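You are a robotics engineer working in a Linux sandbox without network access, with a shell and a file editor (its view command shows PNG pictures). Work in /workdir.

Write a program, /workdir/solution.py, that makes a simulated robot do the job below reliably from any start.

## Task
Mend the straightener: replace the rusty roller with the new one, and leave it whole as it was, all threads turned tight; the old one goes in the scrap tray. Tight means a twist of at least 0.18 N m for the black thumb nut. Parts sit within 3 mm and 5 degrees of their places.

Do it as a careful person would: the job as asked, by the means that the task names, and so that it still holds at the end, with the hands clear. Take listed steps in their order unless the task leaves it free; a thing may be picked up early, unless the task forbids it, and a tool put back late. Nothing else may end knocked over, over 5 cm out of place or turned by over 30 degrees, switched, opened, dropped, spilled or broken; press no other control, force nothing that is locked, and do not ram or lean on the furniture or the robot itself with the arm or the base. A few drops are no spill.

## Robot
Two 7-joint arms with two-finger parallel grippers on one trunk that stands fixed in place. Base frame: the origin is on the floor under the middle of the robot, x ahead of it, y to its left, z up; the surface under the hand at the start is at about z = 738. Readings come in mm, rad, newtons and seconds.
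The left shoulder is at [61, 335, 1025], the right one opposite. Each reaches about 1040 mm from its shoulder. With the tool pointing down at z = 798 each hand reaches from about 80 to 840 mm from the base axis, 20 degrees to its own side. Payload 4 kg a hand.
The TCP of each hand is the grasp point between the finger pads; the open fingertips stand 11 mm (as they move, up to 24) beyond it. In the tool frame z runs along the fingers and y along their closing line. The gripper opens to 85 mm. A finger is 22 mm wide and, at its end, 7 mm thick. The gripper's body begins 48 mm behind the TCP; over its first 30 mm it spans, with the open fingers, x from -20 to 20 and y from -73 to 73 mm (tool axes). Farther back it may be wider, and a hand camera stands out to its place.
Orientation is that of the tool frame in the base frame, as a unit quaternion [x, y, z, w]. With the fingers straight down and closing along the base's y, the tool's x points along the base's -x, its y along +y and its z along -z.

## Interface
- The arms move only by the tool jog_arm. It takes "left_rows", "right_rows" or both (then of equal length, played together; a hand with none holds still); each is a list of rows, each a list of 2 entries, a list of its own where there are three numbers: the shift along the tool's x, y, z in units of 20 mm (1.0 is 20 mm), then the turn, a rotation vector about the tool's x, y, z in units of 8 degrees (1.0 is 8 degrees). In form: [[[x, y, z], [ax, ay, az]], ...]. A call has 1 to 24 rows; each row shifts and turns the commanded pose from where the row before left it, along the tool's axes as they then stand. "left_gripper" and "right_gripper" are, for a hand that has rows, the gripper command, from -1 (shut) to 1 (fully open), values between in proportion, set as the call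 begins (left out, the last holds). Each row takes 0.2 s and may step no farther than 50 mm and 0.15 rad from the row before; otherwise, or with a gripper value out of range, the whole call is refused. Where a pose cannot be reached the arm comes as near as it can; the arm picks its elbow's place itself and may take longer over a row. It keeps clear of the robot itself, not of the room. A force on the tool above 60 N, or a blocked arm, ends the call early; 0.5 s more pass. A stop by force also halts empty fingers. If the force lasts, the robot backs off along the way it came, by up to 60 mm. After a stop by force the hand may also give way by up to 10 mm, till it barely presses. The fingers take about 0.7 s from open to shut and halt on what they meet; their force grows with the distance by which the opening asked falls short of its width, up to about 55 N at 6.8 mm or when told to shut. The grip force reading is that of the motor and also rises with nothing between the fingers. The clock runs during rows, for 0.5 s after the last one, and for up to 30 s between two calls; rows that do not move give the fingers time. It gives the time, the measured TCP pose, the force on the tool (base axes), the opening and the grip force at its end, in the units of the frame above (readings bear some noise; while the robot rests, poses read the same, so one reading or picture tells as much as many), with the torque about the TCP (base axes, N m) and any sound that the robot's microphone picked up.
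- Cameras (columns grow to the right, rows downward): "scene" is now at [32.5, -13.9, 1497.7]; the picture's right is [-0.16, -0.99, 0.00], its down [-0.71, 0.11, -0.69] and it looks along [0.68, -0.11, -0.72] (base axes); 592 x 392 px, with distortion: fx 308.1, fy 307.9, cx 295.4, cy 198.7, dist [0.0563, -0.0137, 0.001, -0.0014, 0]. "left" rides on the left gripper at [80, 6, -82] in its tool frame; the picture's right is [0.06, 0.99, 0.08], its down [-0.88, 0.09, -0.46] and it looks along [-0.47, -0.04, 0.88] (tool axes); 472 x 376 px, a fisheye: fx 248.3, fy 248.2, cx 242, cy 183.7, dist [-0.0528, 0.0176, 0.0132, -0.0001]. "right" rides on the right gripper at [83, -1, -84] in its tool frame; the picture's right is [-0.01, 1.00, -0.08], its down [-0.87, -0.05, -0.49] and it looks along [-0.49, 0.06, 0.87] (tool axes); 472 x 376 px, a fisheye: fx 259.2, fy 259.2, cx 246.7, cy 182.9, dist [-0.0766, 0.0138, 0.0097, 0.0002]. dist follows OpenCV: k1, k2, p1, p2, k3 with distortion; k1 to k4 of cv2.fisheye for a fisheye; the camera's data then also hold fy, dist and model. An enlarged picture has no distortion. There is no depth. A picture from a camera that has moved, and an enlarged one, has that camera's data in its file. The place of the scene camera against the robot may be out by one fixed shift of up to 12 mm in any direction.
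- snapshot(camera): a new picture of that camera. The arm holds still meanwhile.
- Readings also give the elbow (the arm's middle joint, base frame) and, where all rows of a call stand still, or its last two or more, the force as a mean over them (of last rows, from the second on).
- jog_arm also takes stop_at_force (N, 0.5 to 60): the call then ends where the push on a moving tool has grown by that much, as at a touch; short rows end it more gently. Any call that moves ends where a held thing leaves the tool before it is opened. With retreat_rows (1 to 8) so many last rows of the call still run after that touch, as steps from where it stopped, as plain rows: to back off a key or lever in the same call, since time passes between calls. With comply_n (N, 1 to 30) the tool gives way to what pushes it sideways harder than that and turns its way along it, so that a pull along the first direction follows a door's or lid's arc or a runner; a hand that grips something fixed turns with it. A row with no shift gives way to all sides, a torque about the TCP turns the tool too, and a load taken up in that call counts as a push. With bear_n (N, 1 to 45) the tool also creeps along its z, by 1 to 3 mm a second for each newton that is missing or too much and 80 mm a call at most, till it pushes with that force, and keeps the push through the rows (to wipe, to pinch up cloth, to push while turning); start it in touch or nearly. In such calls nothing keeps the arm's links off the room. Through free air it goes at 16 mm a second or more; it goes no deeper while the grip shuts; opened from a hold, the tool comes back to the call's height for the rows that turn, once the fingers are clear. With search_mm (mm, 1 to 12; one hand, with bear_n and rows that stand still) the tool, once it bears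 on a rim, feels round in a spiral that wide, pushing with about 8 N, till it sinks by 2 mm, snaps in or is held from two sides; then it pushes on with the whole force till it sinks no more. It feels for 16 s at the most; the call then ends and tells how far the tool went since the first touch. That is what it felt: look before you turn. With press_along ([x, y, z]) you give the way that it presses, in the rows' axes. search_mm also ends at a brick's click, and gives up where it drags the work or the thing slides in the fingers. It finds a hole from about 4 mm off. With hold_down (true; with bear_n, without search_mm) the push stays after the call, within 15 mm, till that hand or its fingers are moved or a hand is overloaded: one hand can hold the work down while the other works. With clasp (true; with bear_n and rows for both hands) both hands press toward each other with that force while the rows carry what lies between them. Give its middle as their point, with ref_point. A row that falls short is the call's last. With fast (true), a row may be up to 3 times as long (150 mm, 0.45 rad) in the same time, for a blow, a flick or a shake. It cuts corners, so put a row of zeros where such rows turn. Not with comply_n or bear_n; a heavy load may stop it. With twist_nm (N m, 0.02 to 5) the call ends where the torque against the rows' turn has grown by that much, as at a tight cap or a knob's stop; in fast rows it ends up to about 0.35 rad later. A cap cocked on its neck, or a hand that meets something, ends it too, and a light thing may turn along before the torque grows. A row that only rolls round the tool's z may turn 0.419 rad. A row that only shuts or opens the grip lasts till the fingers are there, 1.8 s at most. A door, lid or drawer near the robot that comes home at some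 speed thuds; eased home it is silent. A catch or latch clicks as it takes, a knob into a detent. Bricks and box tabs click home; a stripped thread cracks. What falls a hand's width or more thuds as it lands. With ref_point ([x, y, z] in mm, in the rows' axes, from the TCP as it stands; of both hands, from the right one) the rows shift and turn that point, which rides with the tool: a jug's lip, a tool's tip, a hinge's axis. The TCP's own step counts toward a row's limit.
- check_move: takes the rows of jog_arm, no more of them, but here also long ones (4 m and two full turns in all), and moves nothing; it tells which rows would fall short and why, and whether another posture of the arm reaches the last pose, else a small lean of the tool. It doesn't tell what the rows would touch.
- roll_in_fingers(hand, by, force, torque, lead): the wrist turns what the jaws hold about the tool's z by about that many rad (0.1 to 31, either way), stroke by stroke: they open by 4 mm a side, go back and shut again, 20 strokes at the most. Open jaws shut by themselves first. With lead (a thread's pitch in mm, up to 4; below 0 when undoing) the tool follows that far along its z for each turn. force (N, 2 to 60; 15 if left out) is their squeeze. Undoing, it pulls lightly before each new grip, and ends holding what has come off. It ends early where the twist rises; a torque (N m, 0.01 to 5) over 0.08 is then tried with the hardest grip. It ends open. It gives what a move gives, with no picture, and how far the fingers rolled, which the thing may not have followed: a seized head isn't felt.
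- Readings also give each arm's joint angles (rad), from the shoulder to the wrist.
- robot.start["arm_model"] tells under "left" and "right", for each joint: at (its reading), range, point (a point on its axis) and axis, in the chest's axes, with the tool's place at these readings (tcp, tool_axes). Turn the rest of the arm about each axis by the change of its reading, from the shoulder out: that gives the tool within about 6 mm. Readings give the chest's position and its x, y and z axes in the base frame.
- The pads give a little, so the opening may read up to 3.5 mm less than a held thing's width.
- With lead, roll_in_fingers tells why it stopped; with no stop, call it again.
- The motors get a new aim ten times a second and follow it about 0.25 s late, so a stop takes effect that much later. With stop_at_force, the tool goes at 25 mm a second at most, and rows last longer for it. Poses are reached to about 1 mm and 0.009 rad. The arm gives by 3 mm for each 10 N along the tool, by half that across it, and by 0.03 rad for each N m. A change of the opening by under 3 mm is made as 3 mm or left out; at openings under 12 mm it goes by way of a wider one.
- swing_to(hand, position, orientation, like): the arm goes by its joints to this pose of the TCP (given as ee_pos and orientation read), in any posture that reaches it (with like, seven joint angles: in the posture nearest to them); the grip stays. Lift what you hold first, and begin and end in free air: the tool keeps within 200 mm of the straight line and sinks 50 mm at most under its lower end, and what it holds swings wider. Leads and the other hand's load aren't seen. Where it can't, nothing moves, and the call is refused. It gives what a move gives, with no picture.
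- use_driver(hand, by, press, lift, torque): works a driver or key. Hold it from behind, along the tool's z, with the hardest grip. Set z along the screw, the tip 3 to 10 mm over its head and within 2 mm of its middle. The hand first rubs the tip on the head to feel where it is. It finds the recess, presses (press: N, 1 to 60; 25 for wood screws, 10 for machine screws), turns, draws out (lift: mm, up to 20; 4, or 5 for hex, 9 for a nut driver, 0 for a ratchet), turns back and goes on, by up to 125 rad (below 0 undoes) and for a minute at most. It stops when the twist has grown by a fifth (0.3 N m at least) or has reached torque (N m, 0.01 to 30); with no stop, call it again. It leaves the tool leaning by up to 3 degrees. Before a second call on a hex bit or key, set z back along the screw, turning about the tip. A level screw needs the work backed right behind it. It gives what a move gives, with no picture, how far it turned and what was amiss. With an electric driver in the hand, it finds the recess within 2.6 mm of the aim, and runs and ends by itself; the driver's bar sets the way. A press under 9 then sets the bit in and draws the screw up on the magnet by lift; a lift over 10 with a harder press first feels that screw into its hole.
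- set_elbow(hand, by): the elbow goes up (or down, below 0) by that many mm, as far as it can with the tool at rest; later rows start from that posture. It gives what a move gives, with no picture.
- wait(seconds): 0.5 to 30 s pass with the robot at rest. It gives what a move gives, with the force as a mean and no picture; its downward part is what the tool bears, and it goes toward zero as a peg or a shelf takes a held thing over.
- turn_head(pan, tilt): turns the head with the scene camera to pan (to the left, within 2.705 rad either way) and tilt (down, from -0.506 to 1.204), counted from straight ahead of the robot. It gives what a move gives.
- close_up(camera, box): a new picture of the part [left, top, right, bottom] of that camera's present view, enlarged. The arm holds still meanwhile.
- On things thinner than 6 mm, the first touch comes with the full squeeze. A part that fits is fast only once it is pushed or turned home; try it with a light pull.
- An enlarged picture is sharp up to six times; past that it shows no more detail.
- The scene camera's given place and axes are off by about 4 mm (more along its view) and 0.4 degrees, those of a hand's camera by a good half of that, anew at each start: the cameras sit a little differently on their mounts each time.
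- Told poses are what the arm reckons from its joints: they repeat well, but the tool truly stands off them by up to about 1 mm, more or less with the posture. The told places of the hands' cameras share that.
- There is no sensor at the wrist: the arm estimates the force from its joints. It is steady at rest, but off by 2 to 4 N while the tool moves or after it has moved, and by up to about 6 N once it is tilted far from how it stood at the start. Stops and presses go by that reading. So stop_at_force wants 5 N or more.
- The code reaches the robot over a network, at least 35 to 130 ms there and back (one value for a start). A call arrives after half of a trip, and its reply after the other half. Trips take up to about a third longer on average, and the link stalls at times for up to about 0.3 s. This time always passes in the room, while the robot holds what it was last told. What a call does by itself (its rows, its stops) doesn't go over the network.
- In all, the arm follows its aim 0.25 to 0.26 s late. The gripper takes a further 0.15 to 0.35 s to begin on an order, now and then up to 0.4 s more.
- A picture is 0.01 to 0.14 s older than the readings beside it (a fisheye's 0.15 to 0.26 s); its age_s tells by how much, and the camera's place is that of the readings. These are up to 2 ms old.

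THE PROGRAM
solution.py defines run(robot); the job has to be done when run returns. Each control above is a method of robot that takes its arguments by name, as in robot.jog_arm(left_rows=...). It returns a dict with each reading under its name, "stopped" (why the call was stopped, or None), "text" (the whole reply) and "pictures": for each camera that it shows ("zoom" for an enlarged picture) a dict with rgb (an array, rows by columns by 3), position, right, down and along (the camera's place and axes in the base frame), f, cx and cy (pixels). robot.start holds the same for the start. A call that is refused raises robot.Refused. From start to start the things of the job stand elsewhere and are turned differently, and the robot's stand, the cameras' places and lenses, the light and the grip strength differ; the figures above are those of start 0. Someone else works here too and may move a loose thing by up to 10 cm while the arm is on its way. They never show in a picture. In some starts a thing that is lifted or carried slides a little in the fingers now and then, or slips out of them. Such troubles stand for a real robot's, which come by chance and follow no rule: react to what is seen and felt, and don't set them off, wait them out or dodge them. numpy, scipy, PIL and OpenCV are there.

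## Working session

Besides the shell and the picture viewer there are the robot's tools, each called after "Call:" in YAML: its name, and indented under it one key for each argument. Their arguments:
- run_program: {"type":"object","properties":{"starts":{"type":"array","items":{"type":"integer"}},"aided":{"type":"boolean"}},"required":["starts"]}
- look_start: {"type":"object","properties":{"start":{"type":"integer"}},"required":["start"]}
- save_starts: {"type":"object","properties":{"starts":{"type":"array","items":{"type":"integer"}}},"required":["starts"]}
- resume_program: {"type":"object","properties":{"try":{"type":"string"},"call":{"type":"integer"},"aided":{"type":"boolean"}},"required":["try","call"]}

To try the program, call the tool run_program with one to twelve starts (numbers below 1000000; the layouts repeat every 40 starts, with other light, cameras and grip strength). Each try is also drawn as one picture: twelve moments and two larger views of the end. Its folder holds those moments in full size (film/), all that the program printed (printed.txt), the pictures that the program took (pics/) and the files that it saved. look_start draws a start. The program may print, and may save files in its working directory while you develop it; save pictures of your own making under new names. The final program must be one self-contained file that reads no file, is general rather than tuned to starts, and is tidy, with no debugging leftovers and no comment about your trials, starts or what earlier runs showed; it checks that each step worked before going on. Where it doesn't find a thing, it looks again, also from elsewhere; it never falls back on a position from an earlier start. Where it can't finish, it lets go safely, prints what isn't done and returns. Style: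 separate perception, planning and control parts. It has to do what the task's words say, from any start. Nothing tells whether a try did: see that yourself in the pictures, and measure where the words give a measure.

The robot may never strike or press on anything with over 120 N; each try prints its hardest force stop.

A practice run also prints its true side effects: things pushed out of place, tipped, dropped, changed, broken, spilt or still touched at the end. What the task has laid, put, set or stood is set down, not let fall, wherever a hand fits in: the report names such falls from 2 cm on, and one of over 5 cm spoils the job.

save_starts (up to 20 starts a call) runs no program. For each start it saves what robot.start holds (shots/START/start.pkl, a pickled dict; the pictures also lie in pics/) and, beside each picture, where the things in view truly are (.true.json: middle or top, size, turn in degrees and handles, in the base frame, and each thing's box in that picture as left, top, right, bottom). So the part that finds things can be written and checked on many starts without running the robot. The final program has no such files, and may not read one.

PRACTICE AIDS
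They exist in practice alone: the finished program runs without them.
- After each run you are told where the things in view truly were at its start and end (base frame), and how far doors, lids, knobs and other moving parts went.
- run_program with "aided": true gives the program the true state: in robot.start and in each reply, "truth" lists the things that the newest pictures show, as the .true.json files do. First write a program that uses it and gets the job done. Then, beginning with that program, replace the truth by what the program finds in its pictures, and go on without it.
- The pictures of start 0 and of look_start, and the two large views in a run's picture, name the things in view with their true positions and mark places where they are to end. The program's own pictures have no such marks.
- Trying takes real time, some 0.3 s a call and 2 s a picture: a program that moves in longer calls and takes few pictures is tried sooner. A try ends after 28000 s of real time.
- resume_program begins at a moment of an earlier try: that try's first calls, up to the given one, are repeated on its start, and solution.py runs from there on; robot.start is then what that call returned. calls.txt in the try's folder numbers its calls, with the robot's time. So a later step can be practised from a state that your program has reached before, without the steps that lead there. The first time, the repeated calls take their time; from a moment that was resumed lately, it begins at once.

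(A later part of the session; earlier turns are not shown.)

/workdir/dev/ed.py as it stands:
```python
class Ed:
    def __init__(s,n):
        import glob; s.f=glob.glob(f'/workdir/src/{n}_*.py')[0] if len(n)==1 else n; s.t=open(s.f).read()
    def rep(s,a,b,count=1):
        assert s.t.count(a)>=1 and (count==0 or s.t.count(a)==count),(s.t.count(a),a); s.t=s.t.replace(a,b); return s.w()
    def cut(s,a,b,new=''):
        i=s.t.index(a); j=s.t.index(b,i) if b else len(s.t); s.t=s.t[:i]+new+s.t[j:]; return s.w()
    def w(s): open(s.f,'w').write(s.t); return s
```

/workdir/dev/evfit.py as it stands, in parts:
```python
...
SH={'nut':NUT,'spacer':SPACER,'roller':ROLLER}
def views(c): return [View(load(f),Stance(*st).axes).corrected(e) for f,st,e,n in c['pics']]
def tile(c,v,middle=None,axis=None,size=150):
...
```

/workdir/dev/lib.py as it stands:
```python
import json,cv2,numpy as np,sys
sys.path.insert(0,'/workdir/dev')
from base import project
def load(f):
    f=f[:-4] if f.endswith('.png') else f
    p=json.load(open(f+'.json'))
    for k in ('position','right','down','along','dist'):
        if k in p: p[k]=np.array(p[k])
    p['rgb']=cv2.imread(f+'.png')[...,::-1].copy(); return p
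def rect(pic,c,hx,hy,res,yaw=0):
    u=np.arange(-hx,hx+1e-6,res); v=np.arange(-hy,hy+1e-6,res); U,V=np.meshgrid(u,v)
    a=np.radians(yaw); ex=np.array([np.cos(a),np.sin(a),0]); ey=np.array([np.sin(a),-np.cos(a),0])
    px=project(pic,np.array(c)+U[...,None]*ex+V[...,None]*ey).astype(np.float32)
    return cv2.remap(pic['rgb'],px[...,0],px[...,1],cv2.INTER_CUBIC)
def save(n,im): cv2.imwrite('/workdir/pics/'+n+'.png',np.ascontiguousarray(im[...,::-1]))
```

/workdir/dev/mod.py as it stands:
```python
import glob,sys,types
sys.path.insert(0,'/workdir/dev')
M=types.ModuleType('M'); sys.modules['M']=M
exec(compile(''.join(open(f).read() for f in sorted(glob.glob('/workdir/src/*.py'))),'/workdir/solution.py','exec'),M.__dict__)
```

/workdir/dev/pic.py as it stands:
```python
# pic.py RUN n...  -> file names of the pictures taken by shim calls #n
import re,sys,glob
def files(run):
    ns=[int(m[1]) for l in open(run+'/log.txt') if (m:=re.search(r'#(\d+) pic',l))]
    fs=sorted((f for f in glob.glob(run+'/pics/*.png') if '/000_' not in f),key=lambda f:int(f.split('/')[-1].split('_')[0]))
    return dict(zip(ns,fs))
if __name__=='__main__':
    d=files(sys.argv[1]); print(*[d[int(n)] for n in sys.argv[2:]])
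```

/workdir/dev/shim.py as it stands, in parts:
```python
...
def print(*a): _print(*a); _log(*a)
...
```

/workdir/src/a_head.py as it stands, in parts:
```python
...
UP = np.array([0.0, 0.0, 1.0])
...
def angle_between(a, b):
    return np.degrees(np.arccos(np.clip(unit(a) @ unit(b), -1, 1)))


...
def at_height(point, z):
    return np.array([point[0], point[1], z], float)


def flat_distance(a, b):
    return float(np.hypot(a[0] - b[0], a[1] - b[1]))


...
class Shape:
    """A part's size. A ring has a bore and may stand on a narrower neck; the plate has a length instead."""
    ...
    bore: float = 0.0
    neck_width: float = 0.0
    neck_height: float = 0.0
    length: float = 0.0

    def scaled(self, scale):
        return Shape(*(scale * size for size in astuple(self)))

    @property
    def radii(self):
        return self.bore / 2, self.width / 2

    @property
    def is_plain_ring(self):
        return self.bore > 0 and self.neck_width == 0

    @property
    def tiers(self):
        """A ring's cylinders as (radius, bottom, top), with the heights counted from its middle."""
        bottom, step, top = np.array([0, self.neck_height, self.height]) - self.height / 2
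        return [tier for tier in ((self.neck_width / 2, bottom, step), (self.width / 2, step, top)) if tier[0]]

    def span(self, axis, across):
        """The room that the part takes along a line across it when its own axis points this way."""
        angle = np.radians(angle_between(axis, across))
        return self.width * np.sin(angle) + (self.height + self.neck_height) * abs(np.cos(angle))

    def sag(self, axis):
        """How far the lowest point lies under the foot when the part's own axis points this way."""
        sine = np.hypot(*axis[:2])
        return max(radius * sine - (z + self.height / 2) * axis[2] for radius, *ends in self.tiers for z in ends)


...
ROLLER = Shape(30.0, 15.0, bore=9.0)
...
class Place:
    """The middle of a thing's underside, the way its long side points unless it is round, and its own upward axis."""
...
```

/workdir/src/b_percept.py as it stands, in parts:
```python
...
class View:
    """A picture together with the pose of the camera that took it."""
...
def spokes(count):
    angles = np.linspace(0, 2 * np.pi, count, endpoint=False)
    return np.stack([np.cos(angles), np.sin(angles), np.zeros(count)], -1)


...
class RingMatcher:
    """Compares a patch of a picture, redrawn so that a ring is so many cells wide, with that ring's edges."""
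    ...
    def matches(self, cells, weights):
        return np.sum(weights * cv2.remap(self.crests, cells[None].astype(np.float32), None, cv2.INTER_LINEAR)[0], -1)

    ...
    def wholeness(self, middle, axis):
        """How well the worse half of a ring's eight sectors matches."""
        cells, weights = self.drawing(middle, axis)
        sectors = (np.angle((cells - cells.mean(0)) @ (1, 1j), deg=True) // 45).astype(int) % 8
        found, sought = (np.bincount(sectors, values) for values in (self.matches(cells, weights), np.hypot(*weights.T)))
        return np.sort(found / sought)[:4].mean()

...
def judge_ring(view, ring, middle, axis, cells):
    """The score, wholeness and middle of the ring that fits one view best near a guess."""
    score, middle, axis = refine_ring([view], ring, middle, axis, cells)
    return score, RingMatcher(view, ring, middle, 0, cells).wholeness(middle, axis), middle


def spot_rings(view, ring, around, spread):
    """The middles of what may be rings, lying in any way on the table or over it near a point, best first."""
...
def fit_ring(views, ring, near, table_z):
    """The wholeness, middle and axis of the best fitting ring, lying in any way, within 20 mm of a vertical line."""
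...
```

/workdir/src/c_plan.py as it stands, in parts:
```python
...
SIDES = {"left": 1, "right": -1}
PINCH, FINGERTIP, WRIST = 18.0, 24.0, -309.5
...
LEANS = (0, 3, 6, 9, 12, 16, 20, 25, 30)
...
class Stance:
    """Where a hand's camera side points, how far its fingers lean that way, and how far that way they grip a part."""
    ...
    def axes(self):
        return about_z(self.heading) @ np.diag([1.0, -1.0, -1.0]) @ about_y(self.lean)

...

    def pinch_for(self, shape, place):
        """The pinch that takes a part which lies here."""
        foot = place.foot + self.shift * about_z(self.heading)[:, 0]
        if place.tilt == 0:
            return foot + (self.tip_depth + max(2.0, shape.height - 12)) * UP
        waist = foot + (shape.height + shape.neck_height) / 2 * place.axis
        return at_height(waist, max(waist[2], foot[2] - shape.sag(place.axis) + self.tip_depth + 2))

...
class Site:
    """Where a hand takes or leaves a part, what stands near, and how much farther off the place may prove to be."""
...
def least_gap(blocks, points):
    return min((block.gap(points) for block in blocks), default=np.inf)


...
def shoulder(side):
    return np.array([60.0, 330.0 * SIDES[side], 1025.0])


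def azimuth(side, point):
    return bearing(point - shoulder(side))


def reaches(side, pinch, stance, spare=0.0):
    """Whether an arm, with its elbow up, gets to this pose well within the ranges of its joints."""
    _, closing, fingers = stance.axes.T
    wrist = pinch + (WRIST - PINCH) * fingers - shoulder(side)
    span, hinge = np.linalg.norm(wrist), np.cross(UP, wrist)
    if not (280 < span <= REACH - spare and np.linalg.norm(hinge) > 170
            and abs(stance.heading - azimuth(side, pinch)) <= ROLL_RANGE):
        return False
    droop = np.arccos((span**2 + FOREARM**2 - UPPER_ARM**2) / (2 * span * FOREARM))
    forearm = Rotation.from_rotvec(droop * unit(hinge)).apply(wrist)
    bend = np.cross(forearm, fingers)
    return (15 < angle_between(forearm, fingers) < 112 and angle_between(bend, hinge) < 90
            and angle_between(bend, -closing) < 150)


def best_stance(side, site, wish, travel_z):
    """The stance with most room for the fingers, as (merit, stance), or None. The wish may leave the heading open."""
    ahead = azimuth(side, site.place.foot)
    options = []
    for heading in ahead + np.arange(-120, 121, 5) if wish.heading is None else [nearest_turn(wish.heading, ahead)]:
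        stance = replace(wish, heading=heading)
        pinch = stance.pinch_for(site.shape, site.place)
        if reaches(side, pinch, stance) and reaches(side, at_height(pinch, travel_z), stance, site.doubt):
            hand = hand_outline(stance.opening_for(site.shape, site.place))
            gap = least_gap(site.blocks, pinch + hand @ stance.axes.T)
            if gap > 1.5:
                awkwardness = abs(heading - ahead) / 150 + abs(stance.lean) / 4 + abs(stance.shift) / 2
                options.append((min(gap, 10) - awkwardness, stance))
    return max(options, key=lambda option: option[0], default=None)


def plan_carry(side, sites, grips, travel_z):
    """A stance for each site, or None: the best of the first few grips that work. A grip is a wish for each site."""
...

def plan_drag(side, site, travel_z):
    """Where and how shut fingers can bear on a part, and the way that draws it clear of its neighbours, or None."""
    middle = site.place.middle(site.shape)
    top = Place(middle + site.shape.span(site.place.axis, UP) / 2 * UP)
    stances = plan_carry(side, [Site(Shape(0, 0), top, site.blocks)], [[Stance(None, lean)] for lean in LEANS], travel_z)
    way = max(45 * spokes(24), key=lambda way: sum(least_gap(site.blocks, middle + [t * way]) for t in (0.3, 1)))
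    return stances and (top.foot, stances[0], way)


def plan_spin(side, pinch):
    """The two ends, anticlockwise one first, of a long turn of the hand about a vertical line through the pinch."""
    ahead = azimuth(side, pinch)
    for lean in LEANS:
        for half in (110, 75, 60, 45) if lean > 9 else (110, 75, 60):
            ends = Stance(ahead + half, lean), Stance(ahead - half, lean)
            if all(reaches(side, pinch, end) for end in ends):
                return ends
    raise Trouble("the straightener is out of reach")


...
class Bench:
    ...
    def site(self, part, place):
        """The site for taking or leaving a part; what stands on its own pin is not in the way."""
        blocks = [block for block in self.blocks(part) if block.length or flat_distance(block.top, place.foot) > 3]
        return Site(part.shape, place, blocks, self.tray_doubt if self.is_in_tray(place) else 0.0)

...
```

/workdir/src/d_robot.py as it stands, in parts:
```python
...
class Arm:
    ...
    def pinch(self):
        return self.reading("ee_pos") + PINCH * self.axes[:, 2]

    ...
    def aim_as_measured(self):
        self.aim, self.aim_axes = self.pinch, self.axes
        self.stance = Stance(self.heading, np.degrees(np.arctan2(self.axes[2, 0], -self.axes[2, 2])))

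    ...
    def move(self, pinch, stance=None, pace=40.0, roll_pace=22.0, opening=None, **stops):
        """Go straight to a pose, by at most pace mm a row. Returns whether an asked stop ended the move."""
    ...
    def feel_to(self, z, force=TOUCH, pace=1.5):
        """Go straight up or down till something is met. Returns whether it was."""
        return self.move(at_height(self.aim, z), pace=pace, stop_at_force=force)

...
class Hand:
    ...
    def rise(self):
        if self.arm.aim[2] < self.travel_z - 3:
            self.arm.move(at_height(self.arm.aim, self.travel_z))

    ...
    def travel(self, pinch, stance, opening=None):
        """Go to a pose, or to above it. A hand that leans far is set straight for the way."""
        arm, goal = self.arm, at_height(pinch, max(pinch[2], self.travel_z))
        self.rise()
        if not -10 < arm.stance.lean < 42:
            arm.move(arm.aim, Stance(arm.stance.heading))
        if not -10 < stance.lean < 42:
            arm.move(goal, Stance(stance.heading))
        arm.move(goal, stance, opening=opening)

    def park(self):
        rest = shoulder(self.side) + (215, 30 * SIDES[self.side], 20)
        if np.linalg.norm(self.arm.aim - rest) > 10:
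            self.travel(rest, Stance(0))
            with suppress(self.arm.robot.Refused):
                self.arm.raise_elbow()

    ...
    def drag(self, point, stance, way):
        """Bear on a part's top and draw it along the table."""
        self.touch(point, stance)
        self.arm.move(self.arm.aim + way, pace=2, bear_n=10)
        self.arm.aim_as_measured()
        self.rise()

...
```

View /workdir/pics/m1.png

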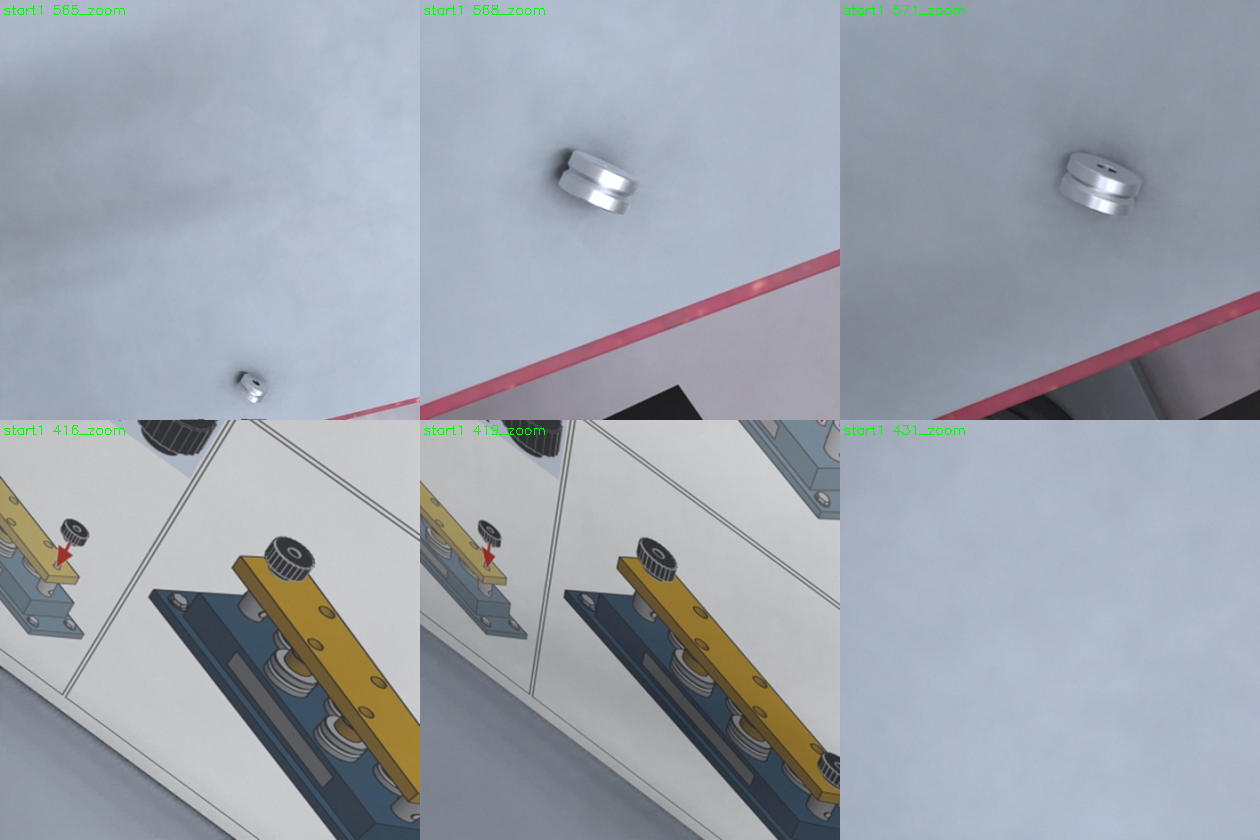

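```bash
cd /workdir && cat dev/mkfit.py dev/evfit.py dev/py; ls -la /tmp/*.pkl dev/*.pkl 2>/dev/null; ls dev
```

```text
# collect all fit_ring calls of runs into /workdir/dev/fits.pkl
from mod import M
from M import *
from pic import files
import re,ast,sys,pickle
SH={'nut':(NUT,'black thumb nut'),'spacer':(SPACER,'brass spacer'),'roller':(ROLLER,'roller')}
out=[]
for run in sys.argv[1:]:
    F=files(run); L=open(run+'/log.txt').read().split('\n'); T=[]
    for l in L:
        if 'TRUTH' in l: T+=ast.literal_eval('['+l.split('TRUTH')[1].replace(') (','),(')+']')
    nuts=[np.array(t[1]) for t in T if t[0]=='black thumb nut'][:2]; k=np.linalg.norm(nuts[0]-nuts[1])/172
    err={}; pics=[]; st=None; T=[]; lastside=None
    for l in L:
        l=l.strip()
        if 'TRUTH' in l: T+=ast.literal_eval('['+l.split('TRUTH')[1].replace(') (','),(')+']')
        if m:=re.match(r'#\d+ \d+s mv .*? S\((.*?),(.*?)\)',l): st=(float(m[1]),float(m[2]))
        if m:=re.match(r'#(\d+) pic (left|right)',l): pics.append((F[int(m[1])],st,err.get(m[2],np.zeros(6)),int(m[1]))); lastside=m[2]
        if l.startswith('= fit_camera_error'): err[lastside]=np.array(eval(re.search(r'-> \[(\[.*?\])',l)[1]))
        if m:=re.match(r'= fit_ring \[view,view\] (\w+) (\[.*?\]) ([\d.]+)',l):
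            near=np.array(eval(m[2])); tz=float(m[3])
            close=[t for t in T if flat_distance(t[1],near)<24 and SH[m[1]][1] in t[0]]
            other=[t for t in T if flat_distance(t[1],near)<24 and SH[m[1]][1] not in t[0]]
            out.append(dict(run=run[5:],pics=pics[-2:],kind=m[1],k=k,near=near,tz=tz,true=close[-1] if close else None,other=other[-1][0] if other else None))
# drop repeats
keep=[]
for c in out:
    if not any(d['run']==c['run'] and d['kind']==c['kind'] and np.linalg.norm(d['near']-c['near'])<2 and d['true']==c['true'] for d in keep): keep.append(c)
pickle.dump(keep,open('/workdir/dev/fits.pkl','wb')); print(len(out),len(keep),sum(c['true'] is not None for c in keep))
for i,c in enumerate(keep): print(i,c['run'],c['pics'][1][3],c['kind'],c['near'].round(),c['true'] and (c['true'][1],c['true'][3]),c['other'] or '')
from mod import M
from M import *
from lib import load,save
import pickle,sys,time
from multiprocessing import Pool
C=pickle.load(open('/workdir/dev/fits.pkl','rb'))
SH={'nut':NUT,'spacer':SPACER,'roller':ROLLER}
def views(c): return [View(load(f),Stance(*st).axes).corrected(e) for f,st,e,n in c['pics']]
def tile(c,v,middle=None,axis=None,size=150):
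    ring=SH[c['kind']].scaled(c['k']); ctr=middle if middle is not None else c['near']
    p=v.project(ctr); r=abs(v.project(ctr+np.array([22,0,0]))-p); r=np.hypot(*r); s=size/2/r
    im=cv2.warpAffine(v.rgb.astype(np.uint8),np.array([[s,0,size/2-s*p[0]],[0,s,size/2-s*p[1]]]),(size,size),flags=cv2.INTER_CUBIC)
    im=(255*(im/255.)**0.7).astype(np.uint8)
    if axis is not None:
        for q in (v.project(ring_edges(ring,middle,axis,v.position)[0])-p)*s+size/2: cv2.circle(im,(int(q[0]),int(q[1])),0,(255,0,0))
    return im
#!/bin/bash
PYTHONPATH=/workdir/dev:$PYTHONPATH exec python "$@"
-rw-r--r-- 1 agent agent  14650 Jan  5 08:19 /tmp/R.pkl
-rw-r--r-- 1 agent agent 112546 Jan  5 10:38 dev/fits.pkl
base.py
build.sh
chaos.py
ed.py
evfit.py
evspot.py
fits.pkl
geo.py
lib.py
lint.py
mkfit.py
mod.py
mont.py
pic.py
prop.py
py
rec.py
shim.py
summ.py
t1.py
t2.py
tq.py
```

```bash
cd /workdir && dev/py - <<'E'
import pickle
C=pickle.load(open('dev/fits.pkl','rb'))
print(sorted({c['run'][:3] for c in C}))
E
dev/py dev/mkfit.py runs/02[0-4]_start* | head -1; dev/py - <<'E'
from evfit import *
L=[c for c in C if c['kind']=='roller' and c['true'] and 60<c['true'][3]<120]
print(len(L))
ims=[np.hstack([tile(c,v,np.array(c['true'][1]),None,130) for v in views(c)]) for c in L[::max(1,len(L)//20)][:20]]
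while len(ims)%5: ims.append(ims[0]*0)
cv2.imwrite('pics/m2.png',np.vstack([np.hstack(ims[i:i+5]) for i in range(0,len(ims),5)])[...,::-1])
E
```

```text
['019', '020', '021', '022', '023']
743 518 170
25Traceback (most recent call last):
  File "/workdir/dev/mkfit.py", line 30, in <module>
    for i,c in enumerate(keep): print(i,c['run'],c['pics'][1][3],c['kind'],c['near'].round(),c['true'] and (c['true'][1],c['true'][3]),c['other'] or '')
                                ~~~~~^^^^^^^^^^^^^^^^^^^^^^^^^^^^^^^^^^^^^^^^^^^^^^^^^^^^^^^^^^^^^^^^^^^^^^^^^^^^^^^^^^^^^^^^^^^^^^^^^^^^^^^^^^^^^^^^^^^
BrokenPipeError: [Errno 32] Broken pipe
```

View /workdir/pics/m2.png

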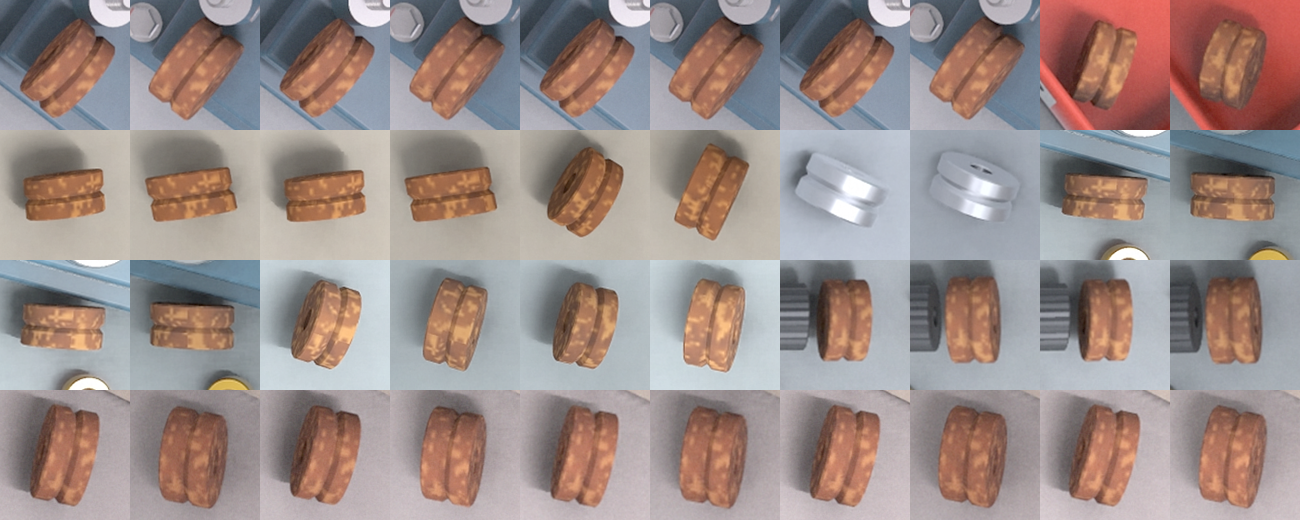

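```bash
cd /workdir && cat > /tmp/g.py <<'E'
from evfit import *
import M as MM
cv2.setNumThreads(1)
plain=Shape.tiers.fget
def mk(g,d):
    def tiers(self):
        if g==0: return plain(self)
        h=self.height/2; r=self.width/2
        return [(r,-h,-g/2),(r,g/2,h)]
    return property(tiers)
L=[i for i,c in enumerate(C) if c['kind']=='roller' and c['true'] and 20<c['true'][3]<160]
U=[i for i,c in enumerate(C) if c['kind']=='roller' and c['true'] and not 20<c['true'][3]<160][::3]
F=[i for i,c in enumerate(C) if c['kind']=='roller' and not c['true']][::6]
def one(a):
    i,g=a; c=C[i]; Shape.tiers=mk(g,0)
    w,m,ax=fit_ring(views(c),ROLLER.scaled(c['k']),c['near'],c['tz'])
    return w,(np.linalg.norm(m-c['true'][1]) if c['true'] else -1),(abs(min(angle_between(ax,UP),angle_between(ax,-UP))-min(c['true'][3],180-c['true'][3])) if c['true'] else -1)
if __name__=='__main__':
    print(len(L),len(U),len(F))
    with Pool(2) as p:
        R={g:p.map(one,[(i,g) for i in L+U+F]) for g in (0,3.0)}
    for n,i in enumerate(L+U):
        print(i,C[i]['run'],C[i]['true'][0],C[i]['true'][3],*['| %.2f %4.1f %2.0f'%R[g][n] for g in R])
    for g in R: print(g,np.sort([r[0] for r in R[g][len(L+U):]])[::-1][:12].round(2))
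E
time dev/py /tmp/g.py 2>&1 | grep -v Warn
```

```text
25 4 17
260 023_start11 rusty roller 90 | 0.42  1.2  0 | 0.42  1.3  1
261 023_start11 rusty roller 90 | 0.41  1.5  0 | 0.41  1.5  1
262 023_start11 rusty roller 90 | 0.40  1.0  0 | 0.40  1.2  1
263 023_start11 rusty roller 90 | 0.43  1.6  1 | 0.42  1.6  1
294 023_start5 rusty roller 90 | 0.35  1.7  1 | 0.06 22.9 76
372 024_start0 rusty roller 90 | 0.42  1.7  2 | 0.36  1.5  1
373 024_start0 rusty roller 90 | 0.44  2.5  2 | 0.36  2.5  1
374 024_start0 rusty roller 90 | 0.58  1.5  0 | 0.47  1.6  1
397 024_start1 roller 90 | 0.28 13.0  0 | 0.10  6.5 82
420 024_start2 rusty roller 90 | 0.63  1.5  3 | 0.13  2.2  9
421 024_start2 rusty roller 90 | 0.59  1.4  3 | 0.15 17.9  2
422 024_start2 rusty roller 90 | 0.42  0.6  0 | 0.38  0.5  1
423 024_start2 rusty roller 90 | 0.40  0.3  0 | 0.36  0.2  0
486 024_start8 rusty roller 90 | 0.40  2.1  0 | 0.07 25.1 77
489 024_start8 rusty roller 90 | 0.43  2.0  0 | 0.09 25.3 76
490 024_start9 rusty roller 90 | 0.50  1.8  8 | 0.19  4.4 40
491 024_start9 rusty roller 90 | 0.43  0.5  0 | 0.14 10.1 81
492 024_start9 rusty roller 90 | 0.18  1.6  7 | 0.16  4.5 39
493 024_start9 rusty roller 90 | 0.49  2.1  9 | 0.19  4.3 39
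495 024_start9 rusty roller 90 | 0.19  3.2 11 | 0.19  4.2 40
496 024_start9 rusty roller 90 | 0.18  1.7  8 | 0.20  4.6 39
497 024_start9 rusty roller 90 | 0.18  1.7  7 | 0.16  4.9 40
499 024_start9 rusty roller 90 | 0.12  2.2  9 | 0.18  4.2 39
501 024_start9 rusty roller 90 | 0.17  1.8  8 | 0.16  4.5 39
511 024_start9 rusty roller 90 | 0.39  0.9  0 | 0.37  0.9  0
1 020_start18 roller 0 | 0.39  3.1 18 | 0.32  4.0 15
123 022_start37 roller 0 | -0.07 40.6 86 | 0.22 32.9 86
415 024_start10 rusty roller 0 | 0.50  1.4  1 | 0.36  2.6 16
481 024_start7 rusty roller 0 | 0.52  1.3  1 | 0.34  3.3 18
0 [0.39 0.27 0.17 0.16 0.13 0.1  0.1  0.09 0.09 0.08 0.06 0.04]
3.0 [0.28 0.24 0.21 0.16 0.15 0.12 0.11 0.11 0.1  0.1  0.02 0.02]
real	2m15.499s
user	4m19.783s
sys	0m0.189s
```

```bash
cd /workdir && cat > /tmp/h.py <<'E'
from evfit import *
cv2.setNumThreads(1)
def one(i):
    c=C[i]; ring=SH[c['kind']].scaled(c['k']); V=views(c)
    w,m,ax=fit_ring(V,ring,c['near'],c['tz'])
    J=[judge_ring(v,ring,m,ax,56) for v in V]
    joint=[RingMatcher(v,ring,m,0,56).wholeness(m,ax) for v in V]
    joint28=[RingMatcher(v,ring,m,0,28).wholeness(m,ax) for v in V]
    return dict(i=i,w=w,m=m,ax=ax,J=J,joint=joint,joint28=joint28)
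if __name__=='__main__':
    with Pool(2) as p: R=p.map(one,range(len(C)),4)
    pickle.dump(R,open('/tmp/H.pkl','wb'))
E
time dev/py /tmp/h.py 2>&1 | grep -v Warn | tail -3
```

```text
Still running in the background as job /tmp/bash_jobs.1000/35b44cfcd4ac (pid 7288).
```

```bash
cd /workdir && cp -r src src_v3 && dev/py - <<'E'
from ed import Ed
c=Ed('c')
c.rep('''    def pinch_for(self, shape, place):''','''    @property
    def on_the_way(self):
        """This stance, eased if it leans too far to travel in."""
        return replace(self, lean=min(self.lean, 40.0) if self.lean > -10 else 0.0)

    def pinch_for(self, shape, place):''')
c.rep('''def azimuth(side, point):''','''def parking_place(side):
    return np.array([275.0, 360.0 * SIDES[side], 1045.0])


def azimuth(side, point):''')
c.rep('''    """Whether an arm, with its elbow up, gets to this pose well within the ranges of its joints."""
    _, closing, fingers = stance.axes.T
    wrist = pinch + (WRIST - PINCH) * fingers - shoulder(side)
    span, hinge''','''    """Whether an arm gets to this pose with its elbow up, well within its joints' ranges and clear of the other."""
    _, closing, fingers = stance.axes.T
    wrist = pinch + (WRIST - PINCH) * fingers
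    if any(flat_distance(point * (1, -1, 1), parking_place(side)) < 160 for point in (pinch, wrist)):
        return False
    wrist = wrist - shoulder(side)
    span, hinge''')
c.rep('''        if reaches(side, pinch, stance) and reaches(side, at_height(pinch, travel_z), stance, site.doubt):
''','''        if reaches(side, pinch, stance) and all(reaches(side, at_height(pinch, travel_z), each, site.doubt)
                                                for each in {stance, stance.on_the_way}):
''')
c.cut('def plan_drag','def plan_spin','''def plan_drag(side, site, travel_z):
    """Where and how shut fingers can bear on a part, and the way that draws it clear of its neighbours, or None."""
    middle = site.place.middle(site.shape)
    top = Site(Shape(0, 0), Place(middle + site.shape.span(site.place.axis, UP) / 2 * UP), site.blocks)
    stances = plan_carry(side, [top], [[Stance(None, lean)] for lean in LEANS], travel_z)
    way = max(30 * spokes(24), key=lambda way: sum(least_gap(site.blocks, middle + [t * way]) for t in (0.5, 1.5)))
    return stances and (top.place.foot, stances[0], way)


''')
d=Ed('d')
d.cut('        """Go to a pose, or to above it. A hand that leans','    def park','''        """Go to a pose, or to above it."""
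        arm, goal = self.arm, at_height(pinch, max(pinch[2], self.travel_z))
        self.rise()
        if arm.stance != arm.stance.on_the_way:
            arm.move(arm.aim, arm.stance.on_the_way)
        if stance != stance.on_the_way:
            arm.move(goal, stance.on_the_way)
        arm.move(goal, stance, opening=opening)

''')
d.rep('''        rest = shoulder(self.side) + (215, 30 * SIDES[self.side], 20)
        if np.linalg.norm(self.arm.aim - rest) > 10:
            self.travel(rest, Stance(0))''','''        if np.linalg.norm(self.arm.aim - parking_place(self.side)) > 10:
            self.travel(parking_place(self.side), Stance(0))''')
d.rep('''        self.arm.move(self.arm.aim + way, pace=2, bear_n=10)
        self.arm.aim_as_measured()
''','''        self.arm.feel_to(self.arm.aim[2] - 4, force=20)
        self.arm.move(self.arm.aim + way, pace=2, stop_at_force=20)
''')
E
grep -h "take left\|set_down left\|inspect left" runs/02[0-4]*/log.txt | grep -o "P(\[[^]]*\]" | tr -d 'P([]' | awk '{d=sqrt(($1-275)^2+($2+360)^2); print int(d),$1,$2}' | sort -n | uniq | head -20; cat /tmp/plan.py | head -50
```

```text
97 337.01 -285.18
97 337.05 -285.19
97 337.19 -285.47
97 337.21 -285.3
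97 337.29 -285.25
97 337.35 -285.3
97 338.98 -286.34
97 339.12 -286.32
97 339.13 -286.45
97 339.16 -286.15
97 339.2 -286.63
97 339.28 -286.41
195 375.89 -192.02
197 378.54 -191.83
222 313.93 -141.21
223 312.17 -139.88
228 300.04 -132.75
228 302.22 -133.33
229 405.78 -171.02
231 408.24 -170.1
# the stuck cases, planned offline
from mod import M
from M import *
from lib import load
import re,time,glob
def P(foot,tilt,to,yaw=None): return Place(np.array(foot),yaw,about_z(to)@about_y(tilt)@UP if tilt<180 else -UP)
class H:
    def __init__(s,side): s.side=side
    def take(s,part,place,st,measure): print('   take',st)
    def set_down(s,spot,st): print('   down',spot.foot.round(),st); return True
    def drag(s,*a): print('   drag',a)
for s,name,place in ((0,'spacer',P([683.43,-109.87,778.27],89,32)),(1,'spacer',P([587.18,-71.8,754.96],86,171)),(3,'first',P([531.73,-41.87,736.73],51,-15)),(5,'first',P([640.12,-139.31,756.11],180,0)),(6,'top',P([632.82,-60.66,749.2],11,-168,-77.75)),(8,'spacer',P([564.36,-137.36,755.4],88,-119)),(9,'spacer',P([555.99,20.18,750.63],89,14)),(10,'spacer',P([605.1,-59.8,742.27],90,-87)),(11,'rusty',P([578.68,72.85,786.91],90,90))):
    run=f'runs/023_start{s}'; L=open(run+'/log.txt').read()
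    m=re.search(r'take right top plate P\(\[(.*?)\],(.*?)\)',L); c=np.array(m[1].split(),float); yaw=float(m[2]); tz=float(re.search(r'let_go right P\(\[.*?([\d.]+) *\]',L)[1]); k=(c[2]-tz)/58.5
    b=Bench(at_height(c,tz+69.5*k)+k*SEATS@about_z(yaw).T,View(load(sorted(glob.glob(run+'/pics/*scene.png'))[1])))
    m=re.search(r'= find_tray.*?-> P\(\[(.*?)\],(.*?)\)',L); b.tray=Place(np.array(m[1].split(),float),float(m[2])); b.tray_doubt=0; b.note_rust(b.pins[0])
    if name in('spacer','rusty'): b.plate.place=Place(np.array({0:[570,-142],1:[510,-63],8:[538,-106],9:[496,-217],10:[570,-65],11:[440,-102]}[s]+[tz]),yaw)
    part=next(p for p in b.parts if name in p.name); part.place=place
    if b.plate.place: b.nuts[0].place=b.nuts[1].place=Place(np.array([430,20,tz]))
    j=Job.__new__(Job); j.bench=b; j.hands=[H('left'),H('right')]; j.hand=j.hands[1]; t=time.time(); print(s,name)
    try: j.stand_aside(part,lambda p:True)
    except Trouble as e: print('  ',e)
    print('   %.1fs'%(time.time()-t))
```

```bash
cd /workdir && cat > /tmp/h2.py <<'E'
from evfit import *
R=pickle.load(open('/tmp/H.pkl','rb'))
good=[];bad=[]
for r in R:
    c=C[r['i']]; t=c['true']
    tilt=angle_between(r['ax'],UP)
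    ok=t and np.linalg.norm(r['m']-t[1])<4.5 and (abs(tilt-t[3])<22 or (c['kind']!='nut' and abs(180-tilt-t[3])<22))
    (good if ok else bad).append(r)
F={'now':lambda r:r['w'],'joint':lambda r:min(r['joint']),'max':lambda r:min(max(a,j[1]) for a,j in zip(r['joint'],r['J'])),'j28':lambda r:min(r['joint28']),
 'mean':lambda r:np.mean([j[1] for j in r['J']]),'score':lambda r:min(j[0] for j in r['J']),'sw':lambda r:min(j[0]*j[1] for j in r['J']),'meansw':lambda r:np.mean([j[0]*j[1] for j in r['J']])}
print(len(good),len(bad))
for n,f in F.items():
    g=np.sort([f(r) for r in good]); b=np.sort([f(r) for r in bad])[::-1]
    print(n,'good pct',np.percentile(g,[2,5,10,20]).round(2),'bad above those',[(b>x).sum() for x in np.percentile(g,[2,5,10,20])])
for r in sorted(bad,key=lambda r:-r['w'])[:45]:
    c=C[r['i']]; print(r['i'],c['run'],c['kind'],'%.2f'%r['w'],r['m'].round(),'z %.0f'%(r['m'][2]-c['tz']),'tilt %.0f'%angle_between(r['ax'],UP),c['true'] and (c['true'][1],c['true'][3]),c['other'])
E
dev/py /tmp/h2.py
```

```text
148 370
now good pct [0.17 0.18 0.28 0.31] bad above those [np.int64(31), np.int64(27), np.int64(15), np.int64(10)]
joint good pct [0.1  0.11 0.12 0.22] bad above those [np.int64(53), np.int64(50), np.int64(40), np.int64(16)]
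max good pct [0.17 0.18 0.28 0.31] bad above those [np.int64(34), np.int64(31), np.int64(15), np.int64(11)]
j28 good pct [0.1  0.11 0.14 0.21] bad above those [np.int64(79), np.int64(70), np.int64(46), np.int64(13)]
mean good pct [0.3  0.32 0.34 0.37] bad above those [np.int64(18), np.int64(16), np.int64(14), np.int64(12)]
score good pct [0.47 0.53 0.58 0.63] bad above those [np.int64(102), np.int64(91), np.int64(74), np.int64(61)]
sw good pct [0.08 0.09 0.16 0.2 ] bad above those [np.int64(35), np.int64(32), np.int64(18), np.int64(12)]
meansw good pct [0.19 0.21 0.23 0.28] bad above those [np.int64(25), np.int64(18), np.int64(17), np.int64(13)]
442 024_start4 nut 0.46 [490. -14. 744.] z 10 tilt 46 None None
355 024_start0 nut 0.43 [658. -58. 748.] z 11 tilt 178 None None
295 023_start5 nut 0.42 [ 640. -139.  748.] z 9 tilt 179 None None
315 023_start7 roller 0.42 [ 725. -314.  801.] z 63 tilt 85 None None
314 023_start7 roller 0.42 [ 724. -328.  795.] z 57 tilt 85 None None
147 023_start0 spacer 0.41 [ 694. -223.  790.] z 53 tilt 178 None black thumb nut
278 023_start3 spacer 0.41 [ 479. -148.  751.] z 20 tilt 12 None None
173 023_start1 nut 0.41 [423. -92. 754.] z 7 tilt 178 None None
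466 024_start7 roller 0.39 [ 731. -314.  818.] z 80 tilt 93 None None
455 024_start5 nut 0.38 [ 560. -235.  748.] z 9 tilt 179 None None
43 020_start23 nut 0.31 [ 686. -100.  740.] z 8 tilt 101 None None
178 023_start1 spacer 0.29 [583. -71. 753.] z 6 tilt 97 ((619.0, -101.0, 797.0), 0) rusty roller
143 023_start0 spacer 0.28 [ 683. -139.  789.] z 52 tilt 11 ((687.0, -108.0, 776.0), 90) roller
346 023_start9 spacer 0.28 [ 618. -223.  797.] z 56 tilt 8 ((644.0, -259.0, 798.0), 0) rusty roller
397 024_start1 roller 0.28 [ 294. -458.  748.] z 2 tilt 90 ((292.0, -460.0, 761.0), 90) None
384 024_start1 roller 0.27 [889. -73. 775.] z 28 tilt 82 None None
282 023_start4 roller 0.27 [ 729. -184.  790.] z 55 tilt 86 None None
411 024_start1 roller 0.26 [892. -75. 774.] z 27 tilt 69 None None
269 023_start2 nut 0.26 [ 726. -202.  771.] z 39 tilt 86 None None
56 020_start23 nut 0.24 [ 575. -827.  745.] z 13 tilt 101 None None
467 024_start7 roller 0.23 [ 725. -303.  796.] z 58 tilt 85 None None
110 021_start23 nut 0.21 [ 605. -834.  747.] z 16 tilt 101 None None
432 024_start3 nut 0.20 [ 626. -174.  781.] z 50 tilt 84 None brass spacer
67 020_start24 nut 0.19 [ 733. -265.  786.] z 47 tilt 87 None None
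124 022_start37 roller 0.19 [ 645. -147.  822.] z 75 tilt 85 None None
53 020_start23 nut 0.19 [ 841. -448.  778.] z 46 tilt 86 None None
115 022_start23 roller 0.19 [ 736. -185.  779.] z 48 tilt 87 ((725.0, -153.0, 774.0), 0) brass spacer
105 021_start23 nut 0.18 [ 841. -451.  784.] z 53 tilt 85 None None
103 021_start23 nut 0.18 [ 717. -271.  733.] z 1 tilt 175 None None
390 024_start1 roller 0.17 [ 644. -130.  782.] z 35 tilt 16 None black thumb nut
285 023_start4 roller 0.17 [ 705. -176.  807.] z 73 tilt 147 None black thumb nut
209 023_start10 spacer 0.17 [ 519. -711.  736.] z 3 tilt 85 None None
448 024_start5 spacer 0.16 [508. -52. 746.] z 6 tilt 2 None None
317 023_start7 roller 0.16 [ 561. -254.  751.] z 13 tilt 75 None None
94 021_start23 nut 0.16 [ 841. -362.  781.] z 49 tilt 85 None None
112 022_start23 roller 0.15 [ 655. -252.  741.] z 9 tilt 107 None None
452 024_start5 spacer 0.15 [ 773. -313.  826.] z 87 tilt 84 None None
113 022_start23 roller 0.14 [ 722. -251.  803.] z 71 tilt 85 None None
126 023_start0 nut 0.14 [687. -59. 739.] z 2 tilt 168 None None
407 024_start1 roller 0.14 [ 820. -158.  776.] z 29 tilt 88 None None
264 023_start2 nut 0.14 [644. -19. 731.] z -1 tilt 155 None None
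121 022_start37 roller 0.14 [ 579. -226.  764.] z 16 tilt 75 None None
509 024_start9 roller 0.13 [ 430. -181.  745.] z 4 tilt 16 None brass spacer
108 021_start23 nut 0.13 [ 726. -845.  799.] z 67 tilt 73 None None
392 024_start1 roller 0.13 [639.  32. 752.] z 5 tilt 99 None None
```

```bash
cd /workdir && cat >> /tmp/h2.py <<'E'
print()
f=F['mean']
for r in sorted(bad,key=lambda r:-f(r))[:28]:
    c=C[r['i']]; print(r['i'],c['run'],c['kind'],'%.2f %.2f'%(f(r),r['w']),r['m'].round(),'z %.0f'%(r['m'][2]-c['tz']),'tilt %.0f'%angle_between(r['ax'],UP),c['true'] and (c['true'][1],c['true'][3]),c['other'])
print([(C[r['i']]['kind'][0],round(float(f(r)),2)) for r in sorted(good,key=f)[:50]])
E
dev/py /tmp/h2.py | tail -29
```

```text
147 023_start0 spacer 0.50 0.41 [ 694. -223.  790.] z 53 tilt 178 None black thumb nut
442 024_start4 nut 0.49 0.46 [490. -14. 744.] z 10 tilt 46 None None
355 024_start0 nut 0.45 0.43 [658. -58. 748.] z 11 tilt 178 None None
143 023_start0 spacer 0.44 0.28 [ 683. -139.  789.] z 52 tilt 11 ((687.0, -108.0, 776.0), 90) roller
278 023_start3 spacer 0.44 0.41 [ 479. -148.  751.] z 20 tilt 12 None None
315 023_start7 roller 0.43 0.42 [ 725. -314.  801.] z 63 tilt 85 None None
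295 023_start5 nut 0.43 0.42 [ 640. -139.  748.] z 9 tilt 179 None None
455 024_start5 nut 0.42 0.38 [ 560. -235.  748.] z 9 tilt 179 None None
314 023_start7 roller 0.42 0.42 [ 724. -328.  795.] z 57 tilt 85 None None
466 024_start7 roller 0.42 0.39 [ 731. -314.  818.] z 80 tilt 93 None None
173 023_start1 nut 0.41 0.41 [423. -92. 754.] z 7 tilt 178 None None
346 023_start9 spacer 0.39 0.28 [ 618. -223.  797.] z 56 tilt 8 ((644.0, -259.0, 798.0), 0) rusty roller
43 020_start23 nut 0.35 0.31 [ 686. -100.  740.] z 8 tilt 101 None None
384 024_start1 roller 0.34 0.27 [889. -73. 775.] z 28 tilt 82 None None
397 024_start1 roller 0.33 0.28 [ 294. -458.  748.] z 2 tilt 90 ((292.0, -460.0, 761.0), 90) None
360 024_start0 nut 0.32 0.01 [ 679. -318.  810.] z 73 tilt 13 None None
411 024_start1 roller 0.31 0.26 [892. -75. 774.] z 27 tilt 69 None None
178 023_start1 spacer 0.31 0.29 [583. -71. 753.] z 6 tilt 97 ((619.0, -101.0, 797.0), 0) rusty roller
390 024_start1 roller 0.30 0.17 [ 644. -130.  782.] z 35 tilt 16 None black thumb nut
392 024_start1 roller 0.29 0.13 [639.  32. 752.] z 5 tilt 99 None None
467 024_start7 roller 0.29 0.23 [ 725. -303.  796.] z 58 tilt 85 None None
378 024_start1 roller 0.29 0.10 [ 783. -301.  803.] z 57 tilt 88 None None
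282 023_start4 roller 0.29 0.27 [ 729. -184.  790.] z 55 tilt 86 None None
209 023_start10 spacer 0.29 0.17 [ 519. -711.  736.] z 3 tilt 85 None None
269 023_start2 nut 0.29 0.26 [ 726. -202.  771.] z 39 tilt 86 None None
124 022_start37 roller 0.28 0.19 [ 645. -147.  822.] z 75 tilt 85 None None
56 020_start23 nut 0.28 0.24 [ 575. -827.  745.] z 13 tilt 101 None None
67 020_start24 nut 0.27 0.19 [ 733. -265.  786.] z 47 tilt 87 None None
[('s', 0.27), ('n', 0.27), ('r', 0.28), ('n', 0.3), ('n', 0.31), ('r', 0.31), ('n', 0.31), ('n', 0.32), ('n', 0.32), ('n', 0.32), ('n', 0.32), ('n', 0.32), ('s', 0.34), ('n', 0.34), ('n', 0.34), ('n', 0.34), ('s', 0.34), ('n', 0.34), ('r', 0.34), ('s', 0.34), ('s', 0.35), ('r', 0.35), ('r', 0.35), ('r', 0.35), ('n', 0.36), ('s', 0.36), ('s', 0.37), ('n', 0.37), ('n', 0.37), ('n', 0.37), ('n', 0.37), ('n', 0.38), ('n', 0.38), ('n', 0.38), ('n', 0.38), ('n', 0.38), ('n', 0.39), ('n', 0.39), ('n', 0.39), ('n', 0.39), ('n', 0.39), ('n', 0.39), ('r', 0.39), ('n', 0.39), ('n', 0.39), ('n', 0.4), ('s', 0.4), ('n', 0.4), ('n', 0.4), ('n', 0.41)]
```

```bash
cd /workdir && dev/py - <<'E'
from ed import Ed
c=Ed('c')
c.cut('        under = place.foot - (shape.sag','    def is_known_ring','''        lowest = place.foot - shape.sag(place.axis) * UP
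        if shape.bore and least_gap(blocks, place.middle(shape)[None]) <= 0:
            return False
        if lowest[2] < self.table_z + 1:
            return lowest[2] > self.table_z - 8
        return least_gap(blocks, lowest[None] - 12 * UP) < shape.width + shape.length / 2

''')
b=Ed('b')
b.rep('''        girth = np.pi * self.ring.width * (self.view.position - self.top.centre)[2] / (self.view.position - middle)[2]
        weights = -abs(runs) * np.exp(2j * np.angle(runs)) / np.sqrt(abs(runs).sum() * girth)
''','''        enlargement = abs((self.view.position - self.top.centre)[2] / (self.view.position - middle)[2])
        girth = np.pi * self.ring.width * enlargement
        weights = -abs(runs) * np.exp(2j * np.angle(runs)) / np.sqrt(abs(runs).sum() * girth)
''')
b.rep('''        return np.min([np.linalg.norm(image - np.roll(image, shift, (0, 1)), axis=-1) for shift in shifts], 0).clip(0, 1)
''','''        differences = [np.linalg.norm(image - np.roll(image, shift, (0, 1)), axis=-1) for shift in shifts]
        return np.min(differences, axis=0).clip(0, 1)
''')
b.rep('''        found, sought = (np.bincount(sectors, values) for values in (self.matches(cells, weights), np.hypot(*weights.T)))
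''','''        found, sought = np.bincount(sectors, self.matches(cells, weights)), np.bincount(sectors, np.hypot(*weights.T))
''')
E
cat > /tmp/s.py <<'E'
from evfit import *
from pic import files
import M as MM
F=files('runs/024_start1')
bf=MM.best_first
def spy(o):
    r=bf(o); print([(round(float(m),2),p[:2].round().tolist()) for m,p in r[:5]]); return r
MM.best_first=spy
for n in (387,509,637,765):
    spot_rings(View(load(F[n])),ROLLER.scaled(0.943),np.array([435.38,-475.05,746.55]),170)
E
dev/py /tmp/s.py
```

```text
[(0.19, [321.0, -458.0]), (0.06, [282.0, -458.0]), (0.01, [611.0, -390.0]), (0.01, [543.0, -571.0]), (0.01, [487.0, -464.0])]
[(0.32, [252.0, -443.0]), (0.19, [318.0, -457.0]), (0.07, [270.0, -394.0]), (0.05, [282.0, -458.0]), (0.02, [612.0, -450.0])]
[(0.22, [304.0, -455.0]), (0.07, [284.0, -458.0]), (0.02, [611.0, -391.0]), (0.01, [471.0, -478.0]), (0.01, [610.0, -456.0])]
[(0.2, [321.0, -458.0]), (0.07, [281.0, -458.0]), (0.02, [612.0, -383.0]), (0.01, [492.0, -469.0]), (0.01, [493.0, -396.0])]
```

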